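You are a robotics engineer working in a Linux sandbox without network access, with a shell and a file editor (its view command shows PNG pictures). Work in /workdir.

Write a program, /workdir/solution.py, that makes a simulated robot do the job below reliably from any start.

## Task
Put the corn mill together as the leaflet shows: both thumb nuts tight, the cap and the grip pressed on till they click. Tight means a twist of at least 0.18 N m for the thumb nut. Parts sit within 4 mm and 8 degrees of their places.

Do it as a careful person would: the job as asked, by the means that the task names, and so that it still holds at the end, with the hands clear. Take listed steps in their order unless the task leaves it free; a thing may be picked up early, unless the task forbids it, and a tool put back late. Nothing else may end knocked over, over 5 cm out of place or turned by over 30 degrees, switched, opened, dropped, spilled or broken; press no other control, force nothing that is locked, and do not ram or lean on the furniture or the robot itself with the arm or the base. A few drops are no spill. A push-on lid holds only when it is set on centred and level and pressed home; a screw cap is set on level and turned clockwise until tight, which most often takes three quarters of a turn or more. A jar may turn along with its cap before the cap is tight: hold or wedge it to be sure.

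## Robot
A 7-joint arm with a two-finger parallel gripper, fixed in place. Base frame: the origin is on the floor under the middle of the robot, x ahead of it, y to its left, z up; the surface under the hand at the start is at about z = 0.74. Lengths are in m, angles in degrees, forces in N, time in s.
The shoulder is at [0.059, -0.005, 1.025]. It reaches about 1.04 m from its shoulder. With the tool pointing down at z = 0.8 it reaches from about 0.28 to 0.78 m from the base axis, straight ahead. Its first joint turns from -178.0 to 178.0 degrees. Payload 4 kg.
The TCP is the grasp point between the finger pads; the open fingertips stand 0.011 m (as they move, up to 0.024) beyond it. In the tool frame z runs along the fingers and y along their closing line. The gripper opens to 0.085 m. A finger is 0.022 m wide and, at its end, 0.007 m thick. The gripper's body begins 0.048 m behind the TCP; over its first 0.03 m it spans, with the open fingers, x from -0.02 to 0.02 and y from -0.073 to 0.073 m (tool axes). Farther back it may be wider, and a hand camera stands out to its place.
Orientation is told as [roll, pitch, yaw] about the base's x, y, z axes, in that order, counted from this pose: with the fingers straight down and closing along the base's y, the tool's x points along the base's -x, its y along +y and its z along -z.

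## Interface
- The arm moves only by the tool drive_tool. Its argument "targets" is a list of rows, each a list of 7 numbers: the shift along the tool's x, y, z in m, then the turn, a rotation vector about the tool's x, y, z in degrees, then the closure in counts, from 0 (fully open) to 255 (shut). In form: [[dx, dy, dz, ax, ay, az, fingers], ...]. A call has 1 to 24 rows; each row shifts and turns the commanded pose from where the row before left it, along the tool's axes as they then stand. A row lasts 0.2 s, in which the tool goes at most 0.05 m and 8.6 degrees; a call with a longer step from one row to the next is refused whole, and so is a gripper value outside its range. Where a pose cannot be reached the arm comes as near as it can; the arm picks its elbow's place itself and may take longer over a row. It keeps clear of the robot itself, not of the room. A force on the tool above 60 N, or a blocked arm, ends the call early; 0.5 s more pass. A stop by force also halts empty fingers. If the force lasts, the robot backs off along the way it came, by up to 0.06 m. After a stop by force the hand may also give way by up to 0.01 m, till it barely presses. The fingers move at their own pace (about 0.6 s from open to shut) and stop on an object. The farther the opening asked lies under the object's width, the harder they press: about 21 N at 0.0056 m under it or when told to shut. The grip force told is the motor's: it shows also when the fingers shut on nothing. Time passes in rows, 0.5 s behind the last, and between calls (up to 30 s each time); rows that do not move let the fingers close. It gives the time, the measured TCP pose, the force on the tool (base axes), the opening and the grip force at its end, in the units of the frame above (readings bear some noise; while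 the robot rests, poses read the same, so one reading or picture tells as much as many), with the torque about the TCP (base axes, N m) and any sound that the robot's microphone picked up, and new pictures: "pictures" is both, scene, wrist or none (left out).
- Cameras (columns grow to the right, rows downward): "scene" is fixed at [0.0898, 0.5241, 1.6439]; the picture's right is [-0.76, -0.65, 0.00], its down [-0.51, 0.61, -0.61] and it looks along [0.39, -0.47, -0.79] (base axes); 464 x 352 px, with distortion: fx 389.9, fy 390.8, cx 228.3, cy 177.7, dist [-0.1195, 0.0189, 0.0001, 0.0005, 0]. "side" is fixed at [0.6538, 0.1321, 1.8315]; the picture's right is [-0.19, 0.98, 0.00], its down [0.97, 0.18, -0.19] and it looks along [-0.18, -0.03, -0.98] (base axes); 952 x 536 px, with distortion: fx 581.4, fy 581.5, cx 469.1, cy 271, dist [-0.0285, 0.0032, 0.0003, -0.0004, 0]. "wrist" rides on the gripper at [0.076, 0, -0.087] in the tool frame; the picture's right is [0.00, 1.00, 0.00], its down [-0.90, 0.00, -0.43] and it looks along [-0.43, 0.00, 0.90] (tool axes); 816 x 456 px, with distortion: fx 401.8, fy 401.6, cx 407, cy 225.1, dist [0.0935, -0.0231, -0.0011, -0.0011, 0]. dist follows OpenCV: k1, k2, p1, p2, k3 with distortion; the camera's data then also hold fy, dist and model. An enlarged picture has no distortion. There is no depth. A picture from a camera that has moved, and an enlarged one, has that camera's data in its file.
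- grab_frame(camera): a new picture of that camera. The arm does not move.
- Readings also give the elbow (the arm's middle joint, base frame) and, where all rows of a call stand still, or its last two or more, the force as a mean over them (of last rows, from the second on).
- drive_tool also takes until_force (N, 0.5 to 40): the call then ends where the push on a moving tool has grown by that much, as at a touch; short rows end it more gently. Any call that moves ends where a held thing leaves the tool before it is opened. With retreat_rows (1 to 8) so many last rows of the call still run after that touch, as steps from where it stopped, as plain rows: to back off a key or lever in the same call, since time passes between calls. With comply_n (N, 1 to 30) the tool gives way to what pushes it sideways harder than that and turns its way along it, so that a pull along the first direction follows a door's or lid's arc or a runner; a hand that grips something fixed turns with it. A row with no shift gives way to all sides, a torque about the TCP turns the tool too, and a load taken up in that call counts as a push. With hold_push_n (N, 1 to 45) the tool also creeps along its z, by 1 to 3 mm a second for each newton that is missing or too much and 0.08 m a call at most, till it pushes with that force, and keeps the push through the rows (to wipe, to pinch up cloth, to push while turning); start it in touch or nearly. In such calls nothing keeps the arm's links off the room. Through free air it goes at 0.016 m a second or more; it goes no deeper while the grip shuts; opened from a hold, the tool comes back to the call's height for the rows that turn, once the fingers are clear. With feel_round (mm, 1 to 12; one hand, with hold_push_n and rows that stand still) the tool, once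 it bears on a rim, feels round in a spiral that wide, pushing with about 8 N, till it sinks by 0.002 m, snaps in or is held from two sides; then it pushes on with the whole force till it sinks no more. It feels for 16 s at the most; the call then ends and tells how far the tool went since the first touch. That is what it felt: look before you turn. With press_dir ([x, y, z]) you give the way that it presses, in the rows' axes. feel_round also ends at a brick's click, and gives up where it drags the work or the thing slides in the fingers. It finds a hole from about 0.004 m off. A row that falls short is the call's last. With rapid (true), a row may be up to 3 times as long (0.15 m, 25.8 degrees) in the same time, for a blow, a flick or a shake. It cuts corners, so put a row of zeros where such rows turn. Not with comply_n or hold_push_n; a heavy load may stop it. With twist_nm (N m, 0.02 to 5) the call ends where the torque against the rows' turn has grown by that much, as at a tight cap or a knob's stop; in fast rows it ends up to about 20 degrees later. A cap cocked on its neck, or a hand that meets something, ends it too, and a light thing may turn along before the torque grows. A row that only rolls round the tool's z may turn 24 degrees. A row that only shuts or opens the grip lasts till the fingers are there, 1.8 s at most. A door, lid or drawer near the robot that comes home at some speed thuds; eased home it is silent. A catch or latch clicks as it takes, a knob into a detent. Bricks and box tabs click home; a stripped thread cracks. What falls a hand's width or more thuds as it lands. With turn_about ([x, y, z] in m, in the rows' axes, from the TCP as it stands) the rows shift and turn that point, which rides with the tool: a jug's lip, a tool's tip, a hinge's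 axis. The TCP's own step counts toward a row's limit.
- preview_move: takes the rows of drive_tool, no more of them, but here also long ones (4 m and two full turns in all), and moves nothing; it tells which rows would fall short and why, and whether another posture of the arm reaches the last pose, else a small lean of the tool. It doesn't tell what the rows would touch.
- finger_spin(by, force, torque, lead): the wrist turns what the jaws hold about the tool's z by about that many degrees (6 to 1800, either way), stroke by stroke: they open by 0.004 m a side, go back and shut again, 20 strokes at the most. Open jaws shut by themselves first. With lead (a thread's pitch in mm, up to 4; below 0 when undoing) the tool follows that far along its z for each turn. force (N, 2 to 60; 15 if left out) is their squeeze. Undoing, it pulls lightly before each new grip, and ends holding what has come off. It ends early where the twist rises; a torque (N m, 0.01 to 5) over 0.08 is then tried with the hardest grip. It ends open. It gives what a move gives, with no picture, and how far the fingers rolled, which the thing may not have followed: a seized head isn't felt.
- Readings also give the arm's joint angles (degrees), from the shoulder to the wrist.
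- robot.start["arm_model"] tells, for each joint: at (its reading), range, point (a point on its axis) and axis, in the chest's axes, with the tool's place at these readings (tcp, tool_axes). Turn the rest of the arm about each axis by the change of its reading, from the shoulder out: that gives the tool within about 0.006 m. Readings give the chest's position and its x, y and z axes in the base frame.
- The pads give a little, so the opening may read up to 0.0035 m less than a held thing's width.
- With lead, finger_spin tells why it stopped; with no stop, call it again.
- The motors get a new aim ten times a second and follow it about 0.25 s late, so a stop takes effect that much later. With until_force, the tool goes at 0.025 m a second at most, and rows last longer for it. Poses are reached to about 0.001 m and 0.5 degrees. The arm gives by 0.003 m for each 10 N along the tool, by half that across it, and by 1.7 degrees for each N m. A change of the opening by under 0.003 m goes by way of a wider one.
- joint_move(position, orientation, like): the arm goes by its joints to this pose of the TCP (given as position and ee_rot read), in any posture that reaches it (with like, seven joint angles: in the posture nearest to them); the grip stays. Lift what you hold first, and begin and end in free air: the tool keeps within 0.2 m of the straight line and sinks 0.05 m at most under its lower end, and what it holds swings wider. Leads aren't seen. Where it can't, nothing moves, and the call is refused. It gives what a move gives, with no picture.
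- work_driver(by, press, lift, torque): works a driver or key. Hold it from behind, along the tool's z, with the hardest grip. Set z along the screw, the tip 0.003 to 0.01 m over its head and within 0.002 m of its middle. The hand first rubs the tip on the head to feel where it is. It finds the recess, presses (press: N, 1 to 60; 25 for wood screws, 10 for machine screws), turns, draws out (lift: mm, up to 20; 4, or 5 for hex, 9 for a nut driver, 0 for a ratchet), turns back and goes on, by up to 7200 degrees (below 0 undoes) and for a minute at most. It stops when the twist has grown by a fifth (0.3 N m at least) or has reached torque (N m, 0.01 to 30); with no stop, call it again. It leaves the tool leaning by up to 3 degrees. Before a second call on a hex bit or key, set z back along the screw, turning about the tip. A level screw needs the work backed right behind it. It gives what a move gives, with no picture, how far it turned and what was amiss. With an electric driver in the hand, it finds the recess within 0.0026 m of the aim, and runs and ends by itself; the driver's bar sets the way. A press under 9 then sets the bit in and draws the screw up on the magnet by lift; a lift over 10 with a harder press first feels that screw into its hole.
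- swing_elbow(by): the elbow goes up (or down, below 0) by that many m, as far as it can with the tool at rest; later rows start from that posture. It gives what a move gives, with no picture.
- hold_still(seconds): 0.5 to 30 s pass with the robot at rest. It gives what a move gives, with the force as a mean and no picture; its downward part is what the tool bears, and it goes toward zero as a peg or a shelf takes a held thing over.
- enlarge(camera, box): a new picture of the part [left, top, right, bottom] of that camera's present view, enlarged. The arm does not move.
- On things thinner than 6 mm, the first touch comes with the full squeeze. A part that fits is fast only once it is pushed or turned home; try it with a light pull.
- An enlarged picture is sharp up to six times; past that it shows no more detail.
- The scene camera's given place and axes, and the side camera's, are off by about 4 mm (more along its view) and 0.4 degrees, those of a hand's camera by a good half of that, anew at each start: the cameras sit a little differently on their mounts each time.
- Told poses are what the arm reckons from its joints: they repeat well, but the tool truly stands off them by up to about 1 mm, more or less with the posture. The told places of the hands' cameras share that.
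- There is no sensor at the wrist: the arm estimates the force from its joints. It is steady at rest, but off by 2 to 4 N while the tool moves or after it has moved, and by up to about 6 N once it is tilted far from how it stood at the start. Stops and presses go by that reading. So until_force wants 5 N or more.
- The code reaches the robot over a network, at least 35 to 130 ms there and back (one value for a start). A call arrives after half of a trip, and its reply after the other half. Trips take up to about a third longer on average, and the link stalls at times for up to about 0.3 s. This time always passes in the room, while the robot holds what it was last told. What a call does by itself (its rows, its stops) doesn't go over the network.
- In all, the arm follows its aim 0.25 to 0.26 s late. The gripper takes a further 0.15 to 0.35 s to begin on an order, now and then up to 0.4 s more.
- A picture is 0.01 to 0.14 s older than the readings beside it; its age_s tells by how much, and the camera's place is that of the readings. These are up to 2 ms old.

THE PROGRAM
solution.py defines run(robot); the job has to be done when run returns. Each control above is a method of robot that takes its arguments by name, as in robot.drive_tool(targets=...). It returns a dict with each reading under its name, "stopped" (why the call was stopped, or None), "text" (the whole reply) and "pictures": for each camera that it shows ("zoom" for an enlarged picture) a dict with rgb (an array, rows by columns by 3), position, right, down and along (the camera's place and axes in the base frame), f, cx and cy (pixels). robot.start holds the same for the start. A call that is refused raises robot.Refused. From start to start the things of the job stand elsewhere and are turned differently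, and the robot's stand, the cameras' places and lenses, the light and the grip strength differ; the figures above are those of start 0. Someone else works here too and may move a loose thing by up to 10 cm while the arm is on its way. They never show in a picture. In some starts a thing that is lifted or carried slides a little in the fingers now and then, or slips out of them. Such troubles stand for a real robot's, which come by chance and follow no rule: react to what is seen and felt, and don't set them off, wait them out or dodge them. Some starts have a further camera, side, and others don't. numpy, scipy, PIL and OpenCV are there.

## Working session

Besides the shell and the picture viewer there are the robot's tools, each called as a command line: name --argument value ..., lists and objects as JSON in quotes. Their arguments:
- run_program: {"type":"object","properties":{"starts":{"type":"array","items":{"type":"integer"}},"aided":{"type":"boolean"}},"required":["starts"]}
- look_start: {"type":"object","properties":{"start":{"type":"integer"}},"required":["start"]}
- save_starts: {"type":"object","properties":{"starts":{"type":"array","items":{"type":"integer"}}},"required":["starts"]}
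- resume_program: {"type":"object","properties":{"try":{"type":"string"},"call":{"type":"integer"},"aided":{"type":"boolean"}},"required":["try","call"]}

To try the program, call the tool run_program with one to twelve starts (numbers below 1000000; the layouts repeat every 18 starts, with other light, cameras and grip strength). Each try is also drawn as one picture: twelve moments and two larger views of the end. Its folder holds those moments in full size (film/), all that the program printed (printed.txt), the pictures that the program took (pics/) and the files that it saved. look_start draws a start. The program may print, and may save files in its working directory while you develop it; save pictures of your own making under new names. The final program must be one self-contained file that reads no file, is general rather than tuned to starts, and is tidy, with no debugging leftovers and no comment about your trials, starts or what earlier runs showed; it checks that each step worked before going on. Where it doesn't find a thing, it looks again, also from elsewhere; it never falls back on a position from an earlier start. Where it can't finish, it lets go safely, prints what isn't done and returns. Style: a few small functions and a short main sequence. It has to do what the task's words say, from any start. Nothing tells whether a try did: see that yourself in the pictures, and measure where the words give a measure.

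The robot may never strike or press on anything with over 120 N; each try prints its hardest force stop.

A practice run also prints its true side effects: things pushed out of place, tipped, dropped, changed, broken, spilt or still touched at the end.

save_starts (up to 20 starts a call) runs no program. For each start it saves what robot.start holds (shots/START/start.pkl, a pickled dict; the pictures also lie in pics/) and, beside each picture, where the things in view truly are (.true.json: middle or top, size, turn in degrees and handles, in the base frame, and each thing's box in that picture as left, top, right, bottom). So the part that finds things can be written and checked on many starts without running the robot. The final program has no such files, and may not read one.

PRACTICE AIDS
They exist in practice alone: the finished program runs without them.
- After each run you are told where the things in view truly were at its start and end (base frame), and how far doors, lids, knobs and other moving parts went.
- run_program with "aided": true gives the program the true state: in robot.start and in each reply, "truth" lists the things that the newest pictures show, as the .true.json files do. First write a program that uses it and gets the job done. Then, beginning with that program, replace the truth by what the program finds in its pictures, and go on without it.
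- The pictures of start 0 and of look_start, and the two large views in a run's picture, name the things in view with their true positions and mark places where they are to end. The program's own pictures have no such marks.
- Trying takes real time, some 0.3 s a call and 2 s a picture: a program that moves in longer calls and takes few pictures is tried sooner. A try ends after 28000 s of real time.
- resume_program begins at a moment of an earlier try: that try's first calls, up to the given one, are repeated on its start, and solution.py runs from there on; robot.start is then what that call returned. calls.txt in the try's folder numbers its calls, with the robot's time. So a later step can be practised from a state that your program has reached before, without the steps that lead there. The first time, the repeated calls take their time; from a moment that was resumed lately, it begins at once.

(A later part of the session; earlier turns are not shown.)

View /workdir/my/m.png

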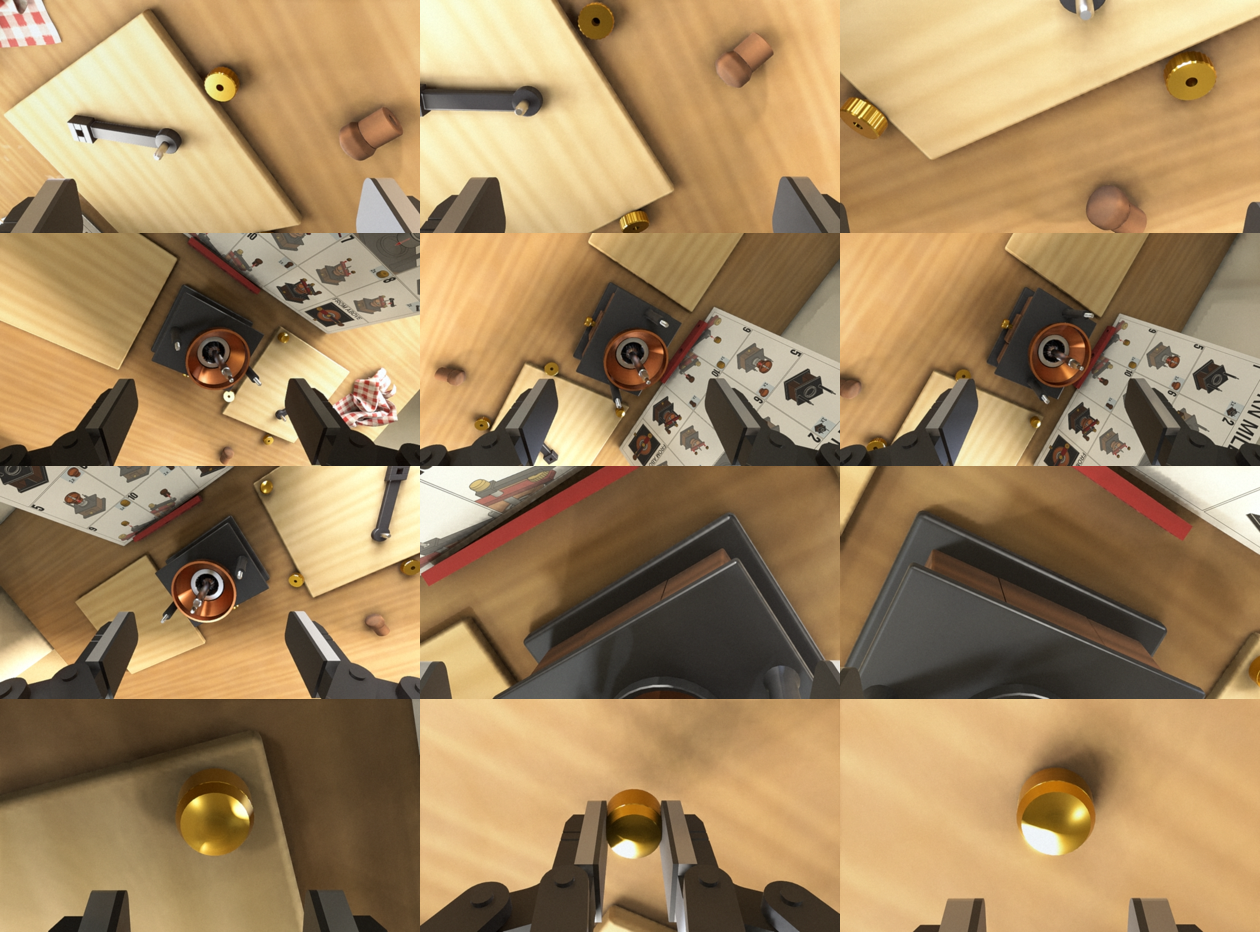

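```bash
cd /workdir && cat src/50_bench.py src/80_main.py
```

```text
# ---------------------------------------------------------------- the bench: what stands where, and ways round it

HOVER = 0.02
Plan = collections.namedtuple("Plan", "cost grasp start spare goal")
Bump = collections.namedtuple("Bump", "T reach cost")


def slant_cost(tools, roll=90):
    """What it costs to have the tool slant in these poses; its closing line may be roll degrees off level."""
    tilt = np.degrees(np.arccos(np.clip(-tools[..., 2, 2], -1, 1)))
    allowed = (tilt < 62) & (np.abs(tools[..., 2, 1]) <= np.sin(np.radians(roll)))
    return np.where(allowed, (tilt / 40) ** 2 + (tilt / 55) ** 4, np.inf)


class Bench:
    """What is known of the things on the table; held is the part in the fingers, and hold its pose in them."""

    def __init__(self, robot):
        self.robot, self.arm, self.mount, self.lens = robot, Arm(robot), Mount(), robot.start["pictures"]["wrist"]
        self.mill, self.parts = Thing("mill", BODY, "grey", 180), mill_parts()
        self.leaflet, self.boards = Thing("leaflet", LEAFLET, "grey"), [Thing("board", BOARD, "wood", 90) for _ in "ab"]
        self.leaflet.rests, self.napkin = tipped(X, -30), Thing("napkin", None, "red")
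        self.tower = Thing("tower", TOWER, "grey")
        self.scenery, self.footing = [self.leaflet, self.napkin, self.tower, *self.boards], []
        self.held, self.hold, self.grasp, self.refused, self.bumps = None, None, None, [], []

    def loose(self):
        return [part for part in self.parts if not part.mounted]

    def shift_mill(self, T):
        for part in self.parts:
            if part.mounted:
                part.T = T @ inverse(self.mill.T) @ part.T
        self.mill.T = T

    def standing(self, *without):
        return [t for t in [self.mill, *self.parts, *self.scenery]
                if t.T is not None and t is not self.held and t not in without]

    def others(self, *without):
        return [(t.shape, t.T) for t in self.standing(*without)]

    def gap(self, shape, T, limit, without=(), table=True):
        """How near (m) a posed shape comes to the table and the things on it, up to the limit."""
        back = inverse(T)
        gap = min(limit, apply(T, shape.hull)[:, 2].min() - TABLE) if table else limit
        things = self.standing(*without)
        reach = shape.distance(apply(back, np.array([t.middle for t in things]))) if things else []
        for thing, distance in zip(things, reach):
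            if distance < thing.shape.radius + gap:
                gap = thing.shape.gap_to(apply(inverse(thing.T) @ T, shape.cloud), gap) if thing in self.scenery \
                    else shape.gap_to(apply(back @ thing.T, thing.shape.cloud), gap)
        return gap

    def passes(self, path, margin, floor=TABLE):
        """Whether the hand and its load keep the margin from everything, and stay over the floor level."""
        widths = {round(self.arm.width)} | (set() if self.held else {round(self.arm.opening)})
        bodies = [(hand(w), np.eye(4)) for w in widths] + ([(self.held.shape, self.hold)] if self.held else [])
        return all(self.arm.strain(T) < 1.35 and apply(T @ offset, shape.hull)[:, 2].min() > floor
                   and self.gap(shape, T @ offset, margin) >= margin for T in path for shape, offset in bodies)

    def raised(self, T, level):
        """The pose lifted toward a level as far as the joints allow, and drawn in as far as the reach asks."""
        arm, inward = self.arm, unit((self.arm.shoulder - T[:3, 3]) * [1, 1, 0])
        for height in np.linspace(max(level - T[2, 3], 0), 0, 9):
            lifted = shifted(T, height * Z)
            while arm.joints(lifted)[1] > arm.upper + arm.fore - 0.012:
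                lifted = shifted(lifted, 0.005 * inward)
            if arm.strain(lifted) < 1.2:
                break
        return lifted

    def routes(self, start, end):
        """Lists of poses in the air to sweep through, the lowest and most direct first."""
        def drawn_in(T, level):
            yaw = heading(swing(T[:3, 2], -Z) @ T[:3, 1]) - 90
            spot = self.arm.shoulder * [1, 1, 0] + 0.45 * unit((T[:3, 3] - self.arm.shoulder) * [1, 1, 0])
            return pose(spot + level * Z, turn(Z, yaw) @ DOWN)

        for detour in (False, True):
            for level in np.arange(min(start[2, 3], end[2, 3]), 1.25, 0.025):
                a, b = self.raised(start, level), self.raised(end, level)
                yield [a, drawn_in(a, level), drawn_in(b, level), b] if detour else [a, b]

    def way_to(self, T):
        """The stops of the best free route to a pose."""
        start = self.arm.aim
        for margin, floor in ((0.02, 0.035 if self.held else 0.1), (0.006, 0.02)):
            for stops in self.routes(start, T):
                slanted = [p for a, b in ((stops[0], start), (stops[-1], T)) for p in line(a, b, 0.02)[:-1]
                           if np.linalg.norm((a - b)[:2, 3]) > 0.012]
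                swept = self.arm.sweep(stops, 0.025, 10)
                if self.passes(swept, margin, TABLE + floor) and self.passes(slanted, 3 * MM):
                    return stops
        self.bumps.append(Bump(T, 0.13, 5))
        raise Trouble("no free way for the hand")

    def cross(self, T, opening=None):
        """Goes to a pose in free air, over whatever stands between; the fingers take a new opening on the way."""
        arm, start, before = self.arm, self.arm.aim, self.arm.opening
        arm.opening = after = before if opening is None else opening
        far = np.linalg.norm(T[:3, 3] - start[:3, 3]) > 0.1 or angle_of(inverse(start) @ T) > 20
        if not far and self.passes(line(start, T, 0.01, 4)[:-1], 3 * MM):
            return arm.move(T)
        stops = self.way_to(T)
        arm.lift_elbow()
        path = line(start, stops[0], 0.04)
        if after != before:
            arm.opening = before
            arm.follow(path)
            arm.opening, path = after, []
        path += [stops[0]] + arm.sweep(stops, *((0.04, 8) if self.held else (0.09, 18))) + [stops[-1]]
        arm.follow(path + line(stops[-1], T, 0.04), **({} if self.held else {"rapid": True}))
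        arm.lift_elbow()

    def go_overhead(self, azimuth=35, distance=0.49, height=1.3):
        """Lifts the hand and takes its camera over the table, in the arm's usual posture."""
        arm, R = self.arm, turn(Z, azimuth) @ turn(Y, -7) @ turn(Z, 90) @ DOWN
        T = pose(arm.shoulder * [1, 1, 0] + turn(Z, azimuth) @ [distance, 0, height], R) @ inverse(CAMERA)
        if arm.aim[2, 3] < 1.1:
            arm.move(self.raised(arm.aim, 1.12))
        if arm.opening < OPEN and not self.held:
            arm.fingers(OPEN)
        if not (arm.aim[2, 3] > 1.0 and arm.unwind(T)):
            with contextlib.suppress(Trouble):
                self.cross(T)
            if not arm.unwind(T):
                arm.unroll()
                self.cross(T)

    def travel(self, T, opening=None):
        """Goes to a pose in free air; an arm that has wound itself up on the way unwinds overhead and comes again."""
        arm = self.arm
        self.cross(T, opening)
        if not arm.is_at(T) or arm.twisted() and not self.held:
            note(self, f"TWISTED in travel {arm.is_at(T)} {arm.reading['joint angles']} {((arm.pose - T)[:3, 3] / MM).round()}")
            opening = arm.opening
            self.go_overhead(heading(T[:3, 3] - arm.shoulder))
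            self.cross(T, opening)
        if not arm.is_at(T):
            self.bumps.append(Bump(T, 0.13, 5))
            raise Trouble("the hand falls short of its goal")

    def picture(self, points=None, margin=0.01):
        """A new picture from the hand, enlarged on the points."""
        box = [0, 0, *self.lens["rgb"].shape[1::-1]]
        if points is not None:
            local = apply(inverse(self.arm.pose @ CAMERA), points)
            pixels = local[:, :2] / local[:, 2:] * self.lens["f"] + [self.lens["cx"], self.lens["cy"]]
            rim = margin * self.lens["f"] / local[:, 2].min()
            size = np.array(box[2:])
            low, high = np.clip(pixels.min(0) - rim, 0, size), np.clip(pixels.max(0) + rim, 0, size)
            half = size / 2 * np.clip(((high - low) / size).max(), 0.2, 1)
            middle = np.clip((low + high) / 2, half, size - half)
            box = [int(v) for v in (*(middle - half), *(middle + half))]
        view = View(self.robot.enlarge(camera="wrist", box=box)["pictures"]["zoom"], self.mount)
        view.tool = pose(self.arm.pose[:3, 3], view.told[:3, :3] @ CAMERA[:3, :3].T)
        view.told = view.tool @ CAMERA
        view.covers = [(hand(round(self.arm.width)), view.tool)]
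        return view

    # ------------------------------------------------------------ choosing grasps

    def pose_cost(self, T):
        """The cost of a tool pose by its slant and the arm's strain; endless if out of reach."""
        strain = self.arm.strain(T) if slant_cost(T) < np.inf else 1
        return 1.5 * strain ** 2 + slant_cost(T) if strain < 1 else np.inf

    def bump_cost(self, T):
        """The cost of a pose near one that the hand has failed to reach or to grasp at."""
        return sum(b.cost for b in self.bumps
                   if np.linalg.norm(T[:3, 3] - b.T[:3, 3]) < b.reach and angle_of(inverse(T) @ b.T) < 25)

    def room_cost(self, thing, T, width, ways, spare):
        """The cost of the hand's nearness to things while it holds at T, and opens by spare mm a side."""
        wide, gap = min(round(width + 2 * spare), 85), 6 * MM
        for shape, at in [(hand(wide), T), (hand(round(width)), T)] + [(hand(wide), shifted(T, w)) for w in ways]:
            gap = self.gap(shape, at, gap, [thing], table=False)
            low = apply(at, shape.hull)[:, 2].min() - TABLE
            if min(gap, low) < 1.2 * MM:
                return np.inf
        return 2 * (1 - gap / (6 * MM)) ** 2

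    def best(self, thing, width, tools, ways, spares, bound):
        """The cheapest of the tool poses at which to hold a thing: (cost, its index, spare)."""
        choice, costs = (bound, None, None), slant_cost(tools, thing.roll)
        for i in np.flatnonzero(costs < bound):
            costs[i] = self.pose_cost(tools[i]) + self.bump_cost(tools[i])
        for i, (spare, extra) in itertools.product(np.argsort(costs), spares):
            if costs[i] + extra < choice[0]:
                path = ways(tools[i])
                if (strain := max(self.arm.strain(shifted(tools[i], w)) for w in path)) < 1:
                    cost = costs[i] + extra + 3 * max(strain - 0.55, 0)
                    cost += self.room_cost(thing, tools[i], width, path, spare)
                    choice = min(choice, (cost, i, spare), key=lambda c: c[0])
        return choice

    def best_place(self, thing, grasp, goals, entry, bound=np.inf):
        """The cheapest of the goals for a thing held by this grasp: (cost, goal or None)."""
        def ways(T):
            return [-s * T[:3, 2] for s in (0.015, 0.04)] + [(entry + HOVER * Z) * s for s in (0.15, 0.3, 0.6, 1)]

        cost, index, _ = self.best(thing, grasp.width, np.reshape(goals, (-1, 4, 4)) @ grasp.T, ways, [(2.5, 0)], bound)
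        return cost, None if index is None else goals[index]

    def plan(self, thing, goals, entry=0 * Z, lean=180, bound=14, makeshift=False):
        """The cheapest way to take a thing to one of the goals, or None."""
        def ways(T):
            return [-s * T[:3, 2] for s in (0.012, 0.03, 0.06)] + [0.02 * Z] + [0.05 * Z] * makeshift

        choice, goals = None, np.reshape(goals, (-1, 4, 4))
        starts = np.array([thing.T] if makeshift else thing.alike(thing.T))
        for grasp in pinches(thing.shape, thing.T) if makeshift else thing.grasps:
            spent = grasp.cost + slant_cost(goals @ grasp.T, thing.roll).min(initial=np.inf)
            if spent < bound and abs(grasp.lean) <= lean and grasp.misses(thing.shape, 3.5):
                spares = [(7, 0)] * grasp.misses(thing.shape, 7) + [(3.5, 0.6)]
                taking, index, spare = self.best(thing, grasp.width, starts @ grasp.take, ways, spares, bound - spent)
                if index is not None:
                    putting, goal = self.best_place(thing, grasp, goals, entry, bound - grasp.cost - taking)
                    if goal is not None:
                        bound = grasp.cost + taking + putting
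                        choice = Plan(bound, grasp, starts[index], spare, goal)
        return choice


# ---------------------------------------------------------------- the job

TRIES = 8


def clear_hand(bench):
    """Gets the hand empty and clear; a held part that finds no place is lowered till it rests, and let go."""
    for last in (False, False, True):
        try:
            if last and (part := bench.held):
                bench.arm.feel(shifted(bench.arm.aim, -0.3 * Z), step=5 * MM)
                let_go(bench)
                forget(part)
            return recover(bench)
        except Exception as trouble:
            note(bench, f"TROUBLE in recovery: {trouble}")
            print(f"Clearing the hand: {trouble}.")


def mount(bench, part):
    """Puts one part in its place, after a new search for whatever is not known to be where it was."""
    bench.arm.clicked = False
    if not all(thing.score for thing in (bench.mill, *bench.loose())):
        search(bench, [part, *bench.loose()])
    part.mounted = part.mounted or in_place(bench, part)
    STEPS.get(part.name, set_on)(bench, part)
    bench.bumps.clear()


def run(robot):
    bench, troubles, done = Bench(robot), collections.Counter(), 0
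    with contextlib.suppress(Trouble):
        calibrate(bench)
    while done < len(bench.parts) and troubles[part := bench.parts[done]] < TRIES:
        try:
            mount(bench, part)
            done += 1
        except Exception as trouble:
            note(bench, f"TROUBLE {trouble}")
            print(f"Mounting the {part.name}: {trouble}.")
            troubles[part] += 1
            clear_hand(bench)
            if part.name == "hopper":
                done -= 1  # The spindle stands free till the hopper is on, so it is checked again.
    clear_hand(bench)
    left = ", ".join(part.name for part in bench.parts[done:])
    print(f"Not done: {left}." if left else "The mill is put together.")
```

```bash
cd /workdir; cat my/flip2.py | head -60; cat my/resume.py; ls -t /tmp/*.py | head -8; grep -n "def pinches" -A42 src/20_parts.py; grep -n "^BAR\|^LEAFLET\|^BODY\|^HOPPER\|^TOWER\|^PILLAR" -A3 src/20_parts.py
```

```text
# planner recovery after slips along the way to the mill
import sys; a=sys.argv[1:]; sys.argv=sys.argv[:1]
exec(open('/workdir/my/dry.py').read().split('for s in map(int,args)')[0])
def put_down(b,goal):
    p=b.held; b.log[-1]+=f'*{tilt_of(goal):.0f}'; place(b,goal,0*Z)
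    if any(between(R[2],goal[2,:3])<3 for R in p.rocks):
        p.T=p.resting(swing(goal[:3,2],Z)@goal[:3,:3],p.middle,levels_near(b,p.middle)[0])
def case(s,idx,seed):
    luck=np.random.default_rng([s,idx,seed]); b=exact(s)
    if not workable(b,b.mill.T,.75): make_room(b)
    b.log=[]
    for p in b.parts[:idx]: p.T=b.mill.T@p.home; p.mounted=True
    p=b.parts[idx]; r=luck.integers(len(p.rests)); start=p.middle
    for _ in range(500):
        spot=np.r_[(start+(b.mill.middle-start)*luck.uniform(.3,1))[:2]+luck.normal(size=2)*.04,0]
        T=p.resting(turn(Z,luck.uniform(0,360))@p.rests[r],spot,levels_near(b,spot)[0])
        if b.gap(p.shape,T,.002,[p,*b.boards],False)>=.002 and np.ptp(level_under(b,apply(T,p.shape.hull)))==0: break
    p.T=T; return b,p,r,spot
if a:
 for s in map(int,a[1].split(',')):
  for idx in map(int,a[2:] or (0,1,2,3,4,5,6,7,8,9)):
    b,p,r,spot=case(s,idx,int(a[0])); T=p.T; t0=time.process_time(); g0=b.mill.shape.gap_to(apply(inverse(b.mill.T)@T,p.shape.cloud),1)
    try:
        out=-b.mill.T[:3,1]
        if p.name=='drawer': make_room(b); goals,e=[b.mill.T@p.home@DIPPED],DRAWER_RUN*out
        else: goals,e=p.alike(b.mill.T@p.home),p.entry[0]*Z
        g=fetch(b,p,goals,e); place(b,g,e)
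    except Trouble as e: b.log.append('TROUBLE '+str(e))
    print(s,idx,p.name,r,f'tilt {tilt_of(T):.0f} at',spot[:2].round(2),f'gap {g0/MM:.0f}:',' '.join(b.log),f'{time.process_time()-t0:.0f}s',flush=True)


def restore(robot, folder, index):
    s = pickle.load(open(f"/workdir/runs/{folder}/state{index}.pkl", "rb"))
    lens = {**s["lens"], "rgb": np.zeros(s["lens"]["rgb"], np.uint8)}
    robot.start = {**s["start"], **robot.start, "pictures": {"wrist": lens}}
    robot.start["arm_model"], robot.start["chest position"] = s["start"]["arm_model"], s["start"]["chest position"]
    b = Bench(robot)
    for t, (T, score, mounted) in zip([b.mill, *b.parts, *b.scenery], s["things"]):
        t.T, t.score, t.mounted = T, score, mounted
    b.mount.T, b.mount.stiff = s["mount"]
    if s["napkin"] is not None:
        b.napkin.shape = Shape([Lathe(s["napkin"])])
    b.footing, b.arm.aim, b.arm.opening = s["footing"], s["aim"], s["opening"]
    return b
/tmp/t.py
/tmp/e.py
/tmp/a.py
/tmp/dbg.py
/tmp/b.py
/tmp/q.py
/tmp/e5.py
/tmp/e4.py
125:def pinches(shape, at):
126-    """Makeshift grasps of a shape as it lies, tried at random: wherever the pads would close on it squarely."""
127-    luck, found, floor = np.random.default_rng(), [], apply(at, shape.hull)[:, 2].min()
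128-    for spot in apply(at, luck.choice(shape.cloud, 2500)):
129-        R = turn(Z, luck.uniform(0, 360)) @ turn(Y, luck.uniform(-55, 55)) @ DOWN
130-        tip = spot + luck.uniform(3, 12) * MM * R[:, 2]
131-        T = inverse(at) @ pose([*tip[:2], max(tip[2], floor + (3 + 11 * abs(R[2, 0])) * MM)], R)
132-        local = apply(inverse(T), shape.cloud) / MM
133-        reached = local[(np.abs(local - [0, 0, -18]) < [9, 60, 16]).all(1)]
134-        if len(reached) > 10:
135-            ends = [reached[side > side.max() - 0.6] for side in (-reached[:, 1], reached[:, 1])]
136-            square = min(shape.distance(apply(T, (end + 3 * way) * MM)).max() for end, way in zip(ends, (-Y, Y)))
137-            a, b = ends[0].mean(0), ends[1].mean(0)
138-            if square > 2.75 * MM and 3 < (width := b[1] - a[1]) < 72:
139-                cost = 6 + between(b - a, Y) / 12 + np.linalg.norm((a + b) / 2 - local.mean(0)) / 25
140-                found.append(Grasp(T @ pose(np.array([0, (a[1] + b[1]) / 2, -fingertip(width)]) * MM), width, 0, cost))
141-    return sorted(found, key=lambda g: g.cost)
142-
143-
144-class Thing:
145-    """A thing on the table: T is its pose if known, and score how well it matched in a close look."""
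146-
147-    def __init__(self, name, shape, tint, period=360, rests=(), grasps=(), home=(0, 0, 0), entry=(0,), lean=0,
148-                 rocks=()):
149-        """period is the turn about its z that changes nothing, rests are the other ways it can lie, and rocks
150-        the ways from which it settles upright. home is a part's place on the mill, entry the heights over it at
151-        which the part meets a close fit, and lean how far the hand may lean while putting it there."""
152-        self.name, self.shape, self.tint, self.period, self.rests = name, shape, tint, period, [np.eye(3), *rests]
153-        self.grasps, self.rocks, self.roll = sorted(grasps, key=lambda g: g.cost), rocks, 44 if rocks else 30
154-        self.good = 0.4 if name in ("spindle", "drawer") else 0.5
155-        self.home, self.entry, self.lean = pose(np.array(home) * MM), np.array(entry) * MM, lean
156-        self.T, self.score, self.mounted, self.misses, self.fell = None, None, False, [], None
157-
158-    @property
159-    def middle(self):
160-        return apply(self.T, self.shape.middle)
161-
162-    def alike(self, T):
163-        """The poses that look like T; for a round thing that leans, one of them has its y level."""
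164-        if self.period < 90 and 2 < tilt_of(T) < 178:
165-            T = T @ pose(R=turn(Z, heading(T[2, :2])))
166-        return [T @ pose(R=turn(Z, a)) for a in range(0, 360, self.period)]
167-
6:BODY = Shape([Box(-84.3, 84.3, -74.3, 74.3, 0, 12), Box(-81.7, 81.7, -65.7, 65.7, 74.3, 82),
7-              Box(-70, -30, -60, 60, 12, 74.3), Box(30, 70, -60, 60, 12, 74.3), Box(-30, 30, -60, 60, 56, 74.3),
8-              Box(-30, 30, 48, 60, 12, 56), tube(29, 35.9, 82, 92),
9-              *(rod(7, 82, 152.4, x=x) for x in (-POST, POST)), *(rod(3, 152.4, 171, x=x) for x in (-POST, POST))],
--
19:HOPPER = Shape([Lathe([(29.3, 0), (32.3, 0), (32.3, 16.4), (50.4, 38.5), (50.4, 52), (47.1, 52), (47.1, 40),
20-                       (29.3, 17.5)])], gap=2)
21:BAR = Shape([Box(-82, 82, -12, 12, 0, 10)], [hole(r, x, z, side) for r, x in ((6.5, 0), (3.6, POST), (3.6, -POST))
22-                                             for z, side in ((10, 1), (0, -1))])
23-NUT = Shape([Lathe([(3.3, 0), (8, 0), (8, 4.8), (13.6, 4.8), (13.6, 14.4), (13.1, 15.5), (3.3, 15.5)])], gap=1)
24-CRANK = Shape([Box(-12, 12, -12, -4.2, 0, 14), Box(-12, 12, 4.2, 12, 0, 14), Box(-12, -4.2, -4.2, 4.2, 0, 14),
--
31:LEAFLET = Shape([Box(-210, 210, 0, 4, 3, 303)], gap=5)
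32-
33-# The spindle's tip, the room that the finished mill takes over its body, and a mark for a spot on the table.
34-PIN = Shape([rod(2.5, 117, 126.4)], gap=0.5)
35:TOWER = Shape([rod(51, 92, 144), Box(-82, 82, -14, 14, 152, 178), Box(-12, 107, -12, 12, 178, 218)])
36:PILLAR = Shape([rod(1, 0, 150)])
37-# The drawer's knob and the crank's pin: without them, these parts look much the same when turned half round.
38-TELLTALES = {shape: Shape(shape.solids[-1:], gap=1) for shape in (DRAWER, CRANK)}
39-
```

```bash
cd /workdir && cat src/40_arm.py; grep -n "def hand" -B3 -A28 src/20_parts.py; grep -n "def tow" -A50 src/70_steps.py
```

```text
# ---------------------------------------------------------------- the arm

DOWN = np.diag([-1.0, 1.0, -1.0])


class Trouble(Exception):
    """A step did not work as planned."""


def blend(a, b, share):
    turned = cv2.Rodrigues(share * rotvec(a[:3, :3].T @ b[:3, :3]))[0]
    return pose(a[:3, 3] + share * (b[:3, 3] - a[:3, 3]), a[:3, :3] @ turned)


def line(a, b, step, degrees=8.0):
    count = int(max(np.linalg.norm(b[:3, 3] - a[:3, 3]) / step, angle_of(inverse(a) @ b) / degrees)) + 1
    return [blend(a, b, (i + 1) / count) for i in range(count)]


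def backed(T, by):
    return shifted(T, -by * T[:3, 2])


class Arm:
    """Moves the tool; aim is the commanded pose, which the rows of a call build on."""

    def __init__(self, robot):
        self.robot, self.reading, self.opening, self.clicked = robot, robot.start, OPEN, False
        self.aim = self.pose
        model = robot.start["arm_model"]
        points = np.array([*model["point"], model["tcp"]]) + robot.start["chest position"]
        self.shoulder = np.r_[points[0, :2], points[1, 2]]
        self.upper, self.fore, self.wrist = (np.linalg.norm(points[i + 2] - points[i]) for i in (1, 3, 5))

    @property
    def pose(self):
        R = Rotation.from_euler("xyz", self.reading["ee_rot"], True).as_matrix()
        return pose(self.reading["position"], R @ DOWN)

    @property
    def width(self):
        return self.reading["width"] / MM

    def is_at(self, T, within=10 * MM, degrees=5):
        off = inverse(T) @ self.pose
        return np.linalg.norm(off[:3, 3]) < within and angle_of(off) < degrees

    def joints(self, T):
        """The six angles of the elbow-up posture for a tool pose, and how far (m) the wrist is stretched."""
        span = T[:3, 3] - self.wrist * T[:3, 2] - self.shoulder
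        length, upper, fore = np.linalg.norm(span), self.upper, self.fore
        elbow = np.arccos(np.clip((length ** 2 - upper ** 2 - fore ** 2) / (2 * upper * fore), -1, 1))
        lift = np.arccos(span[2] / length) - np.arctan2(fore * np.sin(elbow), upper + fore * np.cos(elbow))
        R = (turn(Z, heading(span)) @ turn(Y, np.degrees(lift + elbow))).T @ T[:3, :3]
        wrist = np.arctan2(R[1, 2], R[0, 2]), np.arccos(np.clip(R[2, 2], -1, 1)), np.arctan2(-R[2, 1], R[2, 0])
        return np.r_[heading(span), np.degrees([lift, elbow, *wrist])], length

    def tool_at(self, q):
        """The tool's pose for six such angles."""
        upper = turn(Z, q[0]) @ turn(Y, q[1])
        fore = upper @ turn(Y, q[2])
        R = fore @ turn(Z, q[3]) @ turn(Y, q[4]) @ turn(Z, q[5] + 180)
        return pose(self.shoulder + self.upper * upper[:, 2] + self.fore * fore[:, 2] + self.wrist * R[:, 2], R)

    def strain(self, T):
        """Zero for a pose in easy reach, one and more for a pose out of reach."""
        q, length = self.joints(T)
        return max(0, (length - self.upper - self.fore + 0.04) / 0.034, (q[2] - 128) / 12, (abs(q[3]) - 60) / 40,
                   (q[4] - 102) / 11, (30 - q[4]) / 15, (abs(q[5]) - 135) / 25)

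    def call(self, control, **arguments):
        """Calls one of the robot's controls and keeps its readings. Returns why it was stopped, or None."""
        try:
            self.reading = getattr(self.robot, control)(**arguments)
        except self.robot.Refused as refusal:
            raise Trouble(f"{control} was refused: {refusal}") from refusal
        self.clicked |= "snap" in str(self.reading.get("heard"))
        return self.reading["stopped"]

    def drive(self, path, **options):
        """Follows poses one row apart. Returns whether a touch ended that early."""
        counts = int(np.clip(round(3 * (OPEN - self.opening)), 0, 255))
        for i in range(0, len(path), 24):
            poses = [self.aim, *path[i:i + 24]]
            steps = [inverse(a) @ b for a, b in zip(poses, poses[1:])]
            rows = [[*d[:3, 3].tolist(), *np.degrees(rotvec(d[:3, :3])).tolist(), counts] for d in steps]
            stopped = self.call("drive_tool", targets=rows, **options)
            self.aim = poses[-1]
            if stopped:
                self.resume(poses)
                if "as much as was asked" not in stopped:
                    raise Trouble(stopped.split(";")[0])
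                return True
        return False

    def resume(self, poses):
        """Sets the aim after a call that ended somewhere along these poses."""
        here = self.pose
        nearest = min(poses, key=lambda T: np.linalg.norm(T[:3, 3] - here[:3, 3]) + angle_of(inverse(T) @ here) * MM)
        self.aim = pose(here[:3, 3], (nearest if angle_of(inverse(nearest) @ here) < 1.5 else here)[:3, :3])

    def follow(self, path, **options):
        """A move through free air."""
        self.drive(path, **options)
        if not self.is_at(self.aim, 1.5 * MM, 1):
            self.resume([self.aim])

    def move(self, T, step=0.04):
        self.follow(line(self.aim, T, step))

    def settle(self, T, point=np.zeros(3), within=0.3 * MM):
        """Brings a point of the tool to where the pose T has it, against the play of the joints."""
        for _ in range(5):
            error = apply(T, point) - apply(self.pose, point)
            if np.linalg.norm(error) < within:
                break
            self.drive(line(self.aim, shifted(self.aim, error), 0.02))

    def feel(self, T, force=6, step=2 * MM):
        """Moves to T, unless a push of this force stops it twice in one place or with a click. Returns whether so."""
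        for _ in range(6):
            before = self.pose[:3, 3]
            if not self.drive(line(self.aim, T, step, 2), until_force=force):
                return False
            if np.linalg.norm(self.pose[:3, 3] - before) < 1.2 * MM or self.clicked:
                break
        return True

    def feel_round(self, way):
        """Pushes a held thing that bears on a rim along a way, while feeling round for the opening."""
        self.call("drive_tool", targets=[[0, 0, 0, 0, 0, 0, 255]] * 3, hold_push_n=8, feel_round=3,
                  press_dir=(way @ self.aim[:3, :3]).tolist())
        self.resume([self.aim])

    def fingers(self, opening):
        """Takes the fingers to an opening (mm); zero grips."""
        self.opening = opening
        self.drive([self.aim])

    def unroll(self):
        """Rolls the last joint back to the middle of its range."""
        angle = self.reading["joint angles"][6]
        self.follow([self.aim @ pose(R=turn(Z, a)) for a in np.linspace(0, angle, int(abs(angle) / 20) + 2)[1:]])

    def twisted(self):
        """Whether the arm has left the elbow-up posture that the planning counts on."""
        angles, q = self.reading["joint angles"], self.joints(self.pose)[0]
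        return abs(angles[2]) > 60 or abs(angles[6] + q[5]) > 90 or angles[3] < 0 or angles[5] < 0

    def lift_elbow(self):
        """Swings the elbow back up if it has drifted to a side."""
        for _ in range(3):
            if 28 < abs(self.reading["joint angles"][2]) < 120 and self.reading["joint angles"][3] > 20:
                self.call("swing_elbow", by=0.3)

    def unwind(self, T):
        """Goes by the joints to this pose, in the elbow-up posture. Returns whether the arm found a way."""
        q, angles = self.joints(T)[0], Rotation.from_matrix(T[:3, :3] @ DOWN).as_euler("xyz", True)
        try:
            self.call("joint_move", position=T[:3, 3].tolist(), orientation=angles.tolist(),
                      like=[float(a) for a in (q[0], q[1], 0, q[2], -q[3], q[4], -q[5])])
        except Trouble:
            return False
        self.resume([T])
        return True

    def sweep(self, stops, step, degrees):
        """Poses through the stops, between which every joint turns the short and steady way."""
        path, marks = [], np.linspace(0, 1, 41)
        for a, b in zip(stops, stops[1:]):
            qa, qb = self.joints(a)[0], self.joints(b)[0]
            fine = [self.tool_at(qa + s * (qb - qa)) for s in marks]
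            rows = np.cumsum([0] + [max(np.linalg.norm((p - q)[:3, 3]) / step, angle_of(inverse(p) @ q) / degrees, 1e-9)
                                    for p, q in zip(fine, fine[1:])])
            shares = np.interp(np.linspace(0, rows[-1], int(rows[-1]) + 2)[1:-1], rows, marks)
            path += [self.tool_at(qa + s * (qb - qa)) for s in shares] + [b]
        return path


56-
57-
58-@functools.cache
59:def hand(width):
60-    """The gripper at this opening (mm), with the wrist and the camera."""
61-    tip, inner = fingertip(width), width / 2
62-    joint, heel = np.array([inner + 7.2, tip - 44.2]), np.array([inner + 25.1, tip - 50.7])
63-    knuckle = np.radians(-6.8 + 45.8 * (1 - width / OPEN))
64-    elbow = np.array([30.6 + 31.7 * np.cos(knuckle), -83.8 + 31.7 * np.sin(knuckle)])
65-    links = [((12.7, -77.3), joint, 6, 19.5), (joint, heel, 6.5, 9), (heel, elbow, 6.5, 13.5),
66-             (elbow, (30.6, -83.8), 6.5, 13.5)]
67-    solids = [Box(-20, 20, -38, 38, -100, -62), rod(43, -145, -82), rod(48, -340, -145),
68-              Box(-60, 0, -19, 19, -135, -85), Box(40, 104, -25, 25, -135, -76), Box(0, 92, -55, 55, -215, -150)]
69-    for s in (-1, 1):
70-        solids += [Box(-11, 11, *sorted([s * inner, s * (inner + 7)]), tip - 37.5, tip),
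71-                   Box(-7.5, 7.5, *sorted([s * (inner + 7), s * (inner + 13.5)]), tip - 44, tip - 7)]
72-        solids += [Link(np.multiply(a, (s, 1)), np.multiply(b, (s, 1)), r, half) for a, b, r, half in links]
73-    return Shape(solids)
74-
75-
76-class Grasp:
77-    """T is where the tool stands in a part's frame when it holds it, and take where it stands before it shuts."""
78-
79-    def __init__(self, T, width, lean, cost, take=None):
80-        self.T, self.width, self.lean, self.cost, self.take = T, width, lean, cost, T if take is None else take
81-
82-    @functools.cache
83-    def misses(self, shape, spare):
84-        """Whether the hand is clear of the shape while it is open by spare mm a side."""
85-        opened = hand(min(round(self.width + 2 * spare), 85))
86-        return bool(opened.gap_to(apply(inverse(self.take), shape.cloud), MM) >= MM)
87-
45:def tow_track(bench):
46-    """The poses along the shortest straight and free way to a handy place for the mill; none if it needs none."""
47-    start, parts = bench.mill.T, bench.standing(*bench.scenery)
48-    if workable(bench, start, 0.75):
49-        return []
50-    inward, tracks = heading(bench.arm.shoulder - start[:3, 3]), []
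51-    for side in sorted(range(-75, 76, 5), key=abs):
52-        track = []
53-        for length in np.arange(0.01, 0.17, 0.01):
54-            track.append(shifted(start, turn(Z, inward + side) @ X * length))
55-            if bench.gap(BODY, track[-1], 0.01, parts, False) < min(0.008, 0.1 * length):
56-                break
57-            if workable(bench, track[-1], 0.4):
58-                tracks.append(track)
59-                break
60-    return min(tracks, key=len, default=[])
61-
62-
63:def tow(bench, shift):
64-    """Takes the mill by its seat and draws it along; the fingers close along the way as nearly as the posts allow."""
65-    arm, mill = bench.arm, bench.mill
66-    tools = [T for yaw in range(0, 360, 10) for T in [upright(mill.T, (0, 0, 83.5 + fingertip(72)), yaw)]
67-             if all(bench.gap(hand(85), backed(T, up), 4 * MM) >= 4 * MM for up in (0, 0.03))]
68-    if not tools:
69-        raise Trouble("the hand finds no room at the mill's seat")
70-    way = unit(shift)
71-    T = min(tools, key=lambda T: bench.pose_cost(T) + bench.pose_cost(shifted(T, shift)) + 4 * abs(T[:3, 0] @ way))
72-    bench.travel(bench.raised(backed(T, 0.1), 0), OPEN)
73-    mill.score = None
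74-    if not arm.feel(T, 8, 5 * MM):
75-        arm.fingers(0)
76-        if 68 < arm.width < 75:
77-            arm.feel(shifted(T, shift + 3 * MM * way), 35, 4 * MM)
78-            note(bench, f" towed {((arm.pose - T)[:3, 3] / MM).round(1)} of {(shift / MM).round(1)} {arm.reading['force']} w {arm.width:.1f}")
79-            bench.shift_mill(shifted(mill.T, (arm.pose[:3, 3] - T[:3, 3]) * [1, 1, 0]))
80-        arm.fingers(OPEN)
81-    arm.move(bench.raised(backed(arm.aim, 0.11), 0), 0.02)
82-    inspect_mill(bench)
83-
84-
85-def make_room(bench):
86-    """Brings the mill within reach, and clears the drawer's way and the narrow places round the mill."""
87-    for _ in range(12):
88-        track = tow_track(bench)
89-        swept, yard = [(BODY, T) for T in track], [(YARD, T) for T in track[-1:]]
90-        way = drawer_way(bench, (track or [bench.mill.T])[-1])
91-        parts = blocking(bench.loose(), swept, 0.012) + blocking(bench.loose()[1:], way, 0.003)
92-        parts += [p for p in blocking(bench.loose(), yard, MM) if not blocking([p], [(YARD, bench.mill.T)], MM)]
93-        note(bench, f"room: tow {len(track)} blocking {[p.name for p in parts]}")
94-        if parts := parts or (not track and hemmed_in(bench)):
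95-            set_aside(bench, parts[0], swept + yard + way)
96-        elif track:
97-            tow(bench, track[-1][:3, 3] - bench.mill.T[:3, 3])
98-        else:
99-            return
100-    raise Trouble("the drawer's way stays blocked")
101-
102-
103-def home_of(bench, part):
104-    """Where a part belongs; the cap and the grip go by the crank, which sags."""
105-    crank = bench.parts[7]
106-    if part.name == "cap":
107-        return pose(crank.T[:3, 3] + (part.home - crank.home)[:3, 3], bench.mill.T[:3, :3])
108-    return (crank.T @ inverse(crank.home) if part.name == "grip" else bench.mill.T) @ part.home
109-
110-
111-def in_place(bench, part):
112-    """Whether a part is found in its place, or so far in it that only turning or pushing it home is left."""
113-    off = inverse(home_of(bench, part)) @ part.T
```

```bash
cd /workdir && cat my/dry.py | head -50; cat /tmp/t.py; nproc; grep -n "def inspect" -A32 src/55_look.py | sed -n 1,75p; grep -n "def search" -A40 src/55_look.py; grep -n '"bar"' -B1 -A4 src/20_parts.py
```

```text
# kinematic dry run of the planning with the close-look poses of the dataset
import sys; args=sys.argv[1:]; __name__='x'
exec(open('/workdir/my/d3.py').read())
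def note(b,t): 
    if t.startswith('room') and t!='room: tow 0 blocking []': b.log.append(t[6:].replace('blocking ','').replace('tow 0 ',''))
class FA(Arm):
    pose=property(lambda s:s.aim); width=property(lambda s:s.w)
    def lift_elbow(s): pass
    def twisted(s): return False
    def drive(s,path,**o):
        s.aim=path[-1]; return False
    def follow(s,path,**o):
        for T in path:
            if s.strain(T)>1.35: s.b.log.append('STRAIN %.2f'%s.strain(T)); break
        s.aim=path[-1]
def pick_up(b,p,plan):
    c,g,p.T,spare,goal=plan; b.arm.opening=b.arm.w=min(g.width+2*spare,OPEN)
    b.travel(b.raised(backed(p.T@g.take,.06),0)); b.arm.aim=shifted(p.T@g.take,.02*Z); b.arm.w=g.width
    b.held,b.hold,b.grasp=p,inverse(g.T),g
    b.log.append(f'{p.name}({c:.1f}'+(f',L{g.lean}' if g.lean else '')+(',skew' if g.take is not g.T else '')+(f',w{g.width}' if p.name in('drawer','crank') else '')+(f',t{between((p.T@g.T)[:3,2],-Z):.0f}>{between((goal@g.T)[:3,2],-Z):.0f}' if g.lean or tilt_of(p.T)>2 else '')+')'); return goal
def place(b,goal,entry):
    p=b.held; b.travel(shifted(goal,entry+HOVER*Z)@inverse(b.hold)); p.T=goal; b.arm.aim=b.raised(backed(goal@b.grasp.T,.065),0); b.held=None
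def put_down(b,goal): b.log[-1]+='*'; place(b,goal,0*Z)
def tow(b,shift):
    tools = [T for yaw in range(0, 360, 10) for T in [upright(b.mill.T, (0, 0, 83.5 + fingertip(72)), yaw)]
             if all(b.gap(hand(85), backed(T, up), 4 * MM) >= 4 * MM for up in (0, 0.03))]
    T = min(tools, key=lambda T: b.pose_cost(T) + b.pose_cost(shifted(T, shift)) + 4 * abs(T[:3, 0] @ unit(shift)))
    b.log.append(f'[{len(tools)} tools, off {90-between(T[:3,0],shift):.0f} cost {b.pose_cost(T):.1f}]')
    b.shift_mill(shifted(b.mill.T,shift)); b.log.append(f'TOW{(shift[:2]*100).round()}')
def exact(s):
    b,views=coarse(s); f=f'/workdir/my/exact_{s}.pkl'
    if not os.path.exists(f):
        t=[t for t in b.truth if t['name']=='mill body'][0]
        b.mill.T=min(b.mill.alike(b.mill.T),key=lambda T:abs(wrap(heading(T[:3,0])-t['yaw'])))
        sv=Survey(views['survey']); sv.cover([(LEAFLET,b.leaflet.T)]); sh,T=sv.napkin()
        nuts=[t for t in b.truth if t['name']=='thumb nut']
        for p in b.parts:
            if p.name=='nut': p.T=p.resting(np.eye(3),np.array(nuts.pop()['centre']),TABLE)
        for p in b.parts:
            vs=[v for v in views.get(p.name,[]) if v.shows(p.middle[None])[0] and np.linalg.norm(v.project(p.middle)[0]-v.centre)<200]
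            p.T=best_fit(b,p,guesses(b,p,p.T,p.middle),vs)[0]
        pickle.dump(([t.T for t in [b.mill,*b.parts]],[(x.low,x.high) for x in sh.solids],T),open(f,'wb'))
    Ts,boxes,_=pickle.load(open(f,'rb')); nf=f'/workdir/my/nap_{s}.pkl'
    if not os.path.exists(nf):
        sv=Survey(views['survey']); sv.cover([(LEAFLET,b.leaflet.T)]); sh,T=sv.napkin(); pickle.dump((sh.solids[0].outline/MM,T),open(nf,'wb'))
    o,b.napkin.T=pickle.load(open(nf,'rb')); b.napkin.shape=Shape([Lathe(o)])
    for t,T in zip([b.mill,*b.parts],Ts): t.T=T; t.score=1; b.footing.append(T[:3,3])
    a=b.arm; T=a.pose; a.__class__=FA; a.aim=pose([.5,0,1.1],turn(Z,90)@DOWN); a.w=85; a.b=b; b.log=[]
    return b
for s in map(int,args):


_lower = lower
def run(robot):
    global lower
    bench = restore(robot, "041_start257", 3)
    hopper = bench.parts[3]
    for k in range(3):
        lower = lambda b, goal, *a, **kw: _lower(b, shifted(goal, turn(Z, 120 * k) @ X * 3.5 * MM), *a, **kw)
        try:
            hopper.mounted = False
            set_on(bench, hopper)
        except Trouble as t:
            note(bench, f"TROUBLE {t}")
            clear_hand(bench)
2
204:def inspect(bench, part):
205-    """Looks closely at a roughly found part; it may turn out to be its like, or nothing."""
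206-    part.score = None
207-    rough, middle, views = part.T, part.middle, two_looks(bench, part, part.T)
208-    kinds = {p.shape: p for p in [*bench.loose(), part] if p is part or p.tint == part.tint == "brass" and not p.score}
209-    part.T = None
210-    fits = {p: best_fit(bench, p, guesses(bench, p, rough, middle), views) for p in kinds.values()}
211-    T, others = fits[part][0], bench.others(part)
212-    if all(score < part.good + 0.1 for _, score in fits.values()) or telltale(part, T, views, others) < 0.1:
213-        strewn = Heap(part, middle, views, others).guesses(0.03)
214-        fits[part] = best_fit(bench, part, [T, *half_turned(part, T), *overturned(bench, part, T), *strewn], views)
215-    found = max(fits, key=lambda p: fits[p][1])
216-    T, score = fits[found]
217-    note(bench, f"inspect {part.name}: {found.name} {score:.2f} at {T[:3, 3].round(3)} tilt {tilt_of(T):.0f}")
218-    if score < found.good:
219-        part.misses.append((middle, 0.02))
220-    else:
221-        part.T, found.T, found.score = found.T, T, score
222-        bench.footing.append(T[:3, 3])
223-
224-
225-def rummage(bench, part, middle):
226-    """Looks from all sides for a part that may have fallen on or against something near a spot, or into its place."""
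227-    middle, home = np.r_[middle[:2], TABLE + 0.08], bench.mill.T @ part.home
228-    points = middle + np.array(list(itertools.product((-0.13, 0.13), (-0.13, 0.13), (-0.08, 0.08))))
229-    views = [look_at(bench, points, 0.38, lambda R: between(R[:, 2], turn(Z, azimuth) @ [0.6, 0, -1]) / 15)
230-             for azimuth in (-110, -30, 30, 110)]
231-    starts = Heap(part, middle, views, bench.others(part)).guesses(0.15)
232-    T, score = best_fit(bench, part, starts + [shifted(home, height * MM * Z) for height in (0, 6, 17)], views)
233-    note(bench, f"rummage {part.name} {score:.2f} at {((inverse(bench.mill.T) @ T)[:3, 3] / MM).round()} tilt {tilt_of(T):.0f}", (part, middle, views))
234-    if score > 0.6 * part.good:
235-        part.T = T
236-        inspect(bench, part)
--
254:def inspect_mill(bench):
255-    """Finds the mill's exact pose and its front from three sides, and corrects the camera's mount on the way."""
256-    mill, views = bench.mill, []
257-    for way in ((0, -1, -1), (0, 0, -1), (0, 1, -1)):
258-        def wish(R):
259-            return between(R[:, 2], mill.T[:3, :3] @ way) / 15 + sum(
260-                max(0, 80 - between(R[:, 0], v.T[:3, 0])) / 40 for v in views)
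261-        views.append(look_at(bench, apply(mill.T, BODY.hull), 0.36, wish, 0.015))
262-    for yaw in (0, 7, -7, 14, -14):
263-        T, score = fit(BODY, mill.T @ pose(R=turn(Z, yaw)), views, FLAT, (5, 3, 1.5, 0.7), bench.others(mill))
264-        if score > 0.45:
265-            break
266-    if score > 0.3:
267-        T, score = fit(BODY, T, views, FLAT, (3, 1.5, 0.7, 0.4), bench.others(mill), learn=True)
268-    fronts = [(openness(bench, side, views), side) for side in mill.alike(T)]
269-    note(bench, f"mill {score:.2f} at {T[:3, 3].round(4)} {heading(T[:3, 0]):.1f} {[round(f[0], 2) for f in fronts]}")
270-    if score < 0.4 or not (bench.parts[0].mounted or abs(fronts[0][0] - fronts[1][0]) > 0.1):
271-        raise Trouble("the mill does not show clearly")
272-    bench.shift_mill(T if bench.parts[0].mounted else max(fronts, key=lambda f: f[0])[1])
273-    mill.score = score
274-
275-
276-def forget_moved(bench, views):
277-    """Drops the poses of the things that the views do not show in their places."""
278-    for thing in bench.standing(bench.leaflet, bench.napkin, *(p for p in bench.parts if p.mounted)):
279-        T, matched = refit(bench, thing, thing.T, views)
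280-        if showing(thing, T, views) and (matched < 0.3 or np.linalg.norm(T[:3, 3] - thing.T[:3, 3]) > 5 * MM):
281-            note(bench, f"forgetting {thing.name} {matched:.2f}")
282-            thing.T = thing.score = None
283-
284-
285-def look_closer(bench, views, before):
286-    """Finds in the views what has no pose, and inspects it; before is where the mill last stood, if known."""
299:def search(bench, wanted):
300-    """Looks over the table, round after round, for the mill and the wanted parts; the first of these is needed now."""
301-    mill, needed, views, before = bench.mill, wanted[0], [], bench.mill.T
302-    for part in bench.parts:
303-        part.misses = []
304-    for azimuths, distance, height in ROUNDS:
305-        for azimuth in azimuths:
306-            bench.go_overhead(azimuth, distance, height)
307-            views.append(bench.picture())
308-        if len(views) == len(azimuths):
309-            forget_moved(bench, views)
310-        look_closer(bench, views, before)
311-        if mill.score and not all(part.score for part in wanted):
312-            look_closer(bench, views, before)
313-            aside = needed.fell is not None and np.linalg.norm((needed.fell - mill.middle)[:2]) > 0.1
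314-            for spot in [needed.fell] * bool(aside) + [mill.middle]:
315-                if not needed.score:
316-                    rummage(bench, needed, spot)
317-        if all(thing.score for thing in (mill, *wanted)):
318-            return
319-    for thing in (mill, needed):
320-        if not thing.score:
321-            raise Trouble(f"the {thing.name} is not to be found")
322-
323-
324-def calibrate(bench):
325-    """Corrects the camera's mount by how it sees the finger pads."""
326-    bench.go_overhead()
327-    view = bench.picture()
328-    view.covers = []
329-    fit(pads(bench.arm.width), view.tool, [view], spread(0.01, 0.01), (4, 3, 2, 1, 0.5, 0.4), learn=True)
330-
331-
209-            Thing("hopper", HOPPER, "copper", 15, tipped(Y, 65, 180), hopper, (0, 0, 92), (116, 16), 35),
210:            Thing("bar", BAR, "red", 180, tipped(X, 90), bar, (0, 0, 152.4), (55.5, 19), 35, tipped(X, 52)),
211-            *(Thing("nut", NUT, "brass", 15, tipped(Y, 90, 180), nut, (x, 0, 162.4), (9,), 0) for x in (-POST, POST)),
212-            Thing("crank", CRANK, "grey", 360, [*tipped(X, 90, -90), *tipped(Y, -171, -90)], crank, (0, 0, 181),
213-                  (27,), 35, tipped(X, 48, -48)),
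214-            Thing("cap", CAP, "brass", 15, tipped(Y, 90), grasps(22, 0, 13, wanted=9), (0, 0, 198.8), (9,), 0),
```

```bash
cd /workdir && ls runs | tail -22; ls runs/040*; cat my/devtail.py; cat my/build.sh; grep -l "start244" /tmp/*.py; sed -n 195,226p runs/043_start270/calls.txt | tr '\n' ';'
```

```text
040_start244
041_start252
041_start254
041_start257
041_start259
041_start262
041_start264
041_start266
041_start269
042_start257
043_start270
043_start271
043_start272
043_start273
043_start274
043_start275
043_start276
043_start277
043_start278
043_start279
043_start280
043_start281
calls.txt
film
film.png
heap608.pkl
log.txt
pics
printed.txt
solution.py
state2.pkl


# ---- development only
import pickle, sys, time, traceback
_mount = mount
_log = open("log.txt", "w")


def note(bench, text, data=None):
    if data:
        pickle.dump((snapshot(bench), bench.parts.index(data[0]), data[1], [(v.rgb, v.told, v.f, v.centre, v.covers[0][1], bench.arm.width) for v in data[2]]), open(f"heap{bench.arm.reading['t']:.0f}.pkl", "wb"))
    print(f"[{bench.arm.reading['t']:.0f}] {text}", file=_log, flush=True)
    if text.startswith("TROUBLE") and not isinstance(sys.exc_info()[1], Trouble):
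        print(traceback.format_exc()[-400:], file=_log, flush=True)
        if 'BUGS' in globals():
            raise SystemExit
        globals()['BUGS'] = 1
        text = "TROUBLE BUG " + text
    if text.startswith(("TROUBLE BUG", "TWISTED", "INJECTED")):
        print(f"[{bench.arm.reading['t']:.0f}] {'slip' if 'held thing left' in text else text[:90].replace('TROUBLE ', '')}", end="; ")


def snapshot(bench):
    things = [bench.mill, *bench.parts, *bench.scenery]
    return dict(things=[(t.T, t.score, t.mounted) for t in things], mount=(bench.mount.T, bench.mount.stiff),
                napkin=None if bench.napkin.shape is None else bench.napkin.shape.solids[0].outline / MM,
                footing=bench.footing, aim=bench.arm.aim, opening=bench.arm.opening, t=bench.arm.reading["t"],
                start={k: v for k, v in bench.robot.start.items() if k != "pictures"},
                lens={k: (v.shape if k == "rgb" else v) for k, v in bench.lens.items()})


def mount(bench, part):
    if part is not globals().get('_last'):
        globals()['_last'] = part
        pickle.dump(snapshot(bench), open(f"state{bench.parts.index(part)}.pkl", "wb"))
        note(bench, f"== {part.name} cpu {time.process_time():.0f} q {bench.arm.reading['joint angles']}")
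    _mount(bench, part)
#!/bin/bash
# build.sh extra files...
cd /workdir; cat src/[0-8]*.py "$@" > solution.py; python3 -m py_compile solution.py
195 360.0 s drive_tool;196 360.1 s enlarge;197 363.1 s drive_tool;198 363.9 s drive_tool;199 364.6 s drive_tool;200 365.4 s drive_tool;201 366.1 s drive_tool;202 366.9 s drive_tool;203 368.4 s drive_tool;204 369.2 s drive_tool;205 370.0 s drive_tool;206 370.7 s drive_tool;207 371.5 s drive_tool;208 372.2 s drive_tool;209 373.4 s drive_tool;210 374.7 s drive_tool;211 378.7 s drive_tool;212 380.0 s drive_tool;213 381.6 s drive_tool;214 382.6 s drive_tool;215 383.5 s drive_tool;216 385.3 s drive_tool;217 390.6 s joint_move;218 390.7 s enlarge;219 392.3 s joint_move;220 392.3 s enlarge;221 394.5 s joint_move;222 394.5 s enlarge;223 397.1 s joint_move;224 397.1 s enlarge;225 398.8 s joint_move;226 398.9 s enlarge;
```

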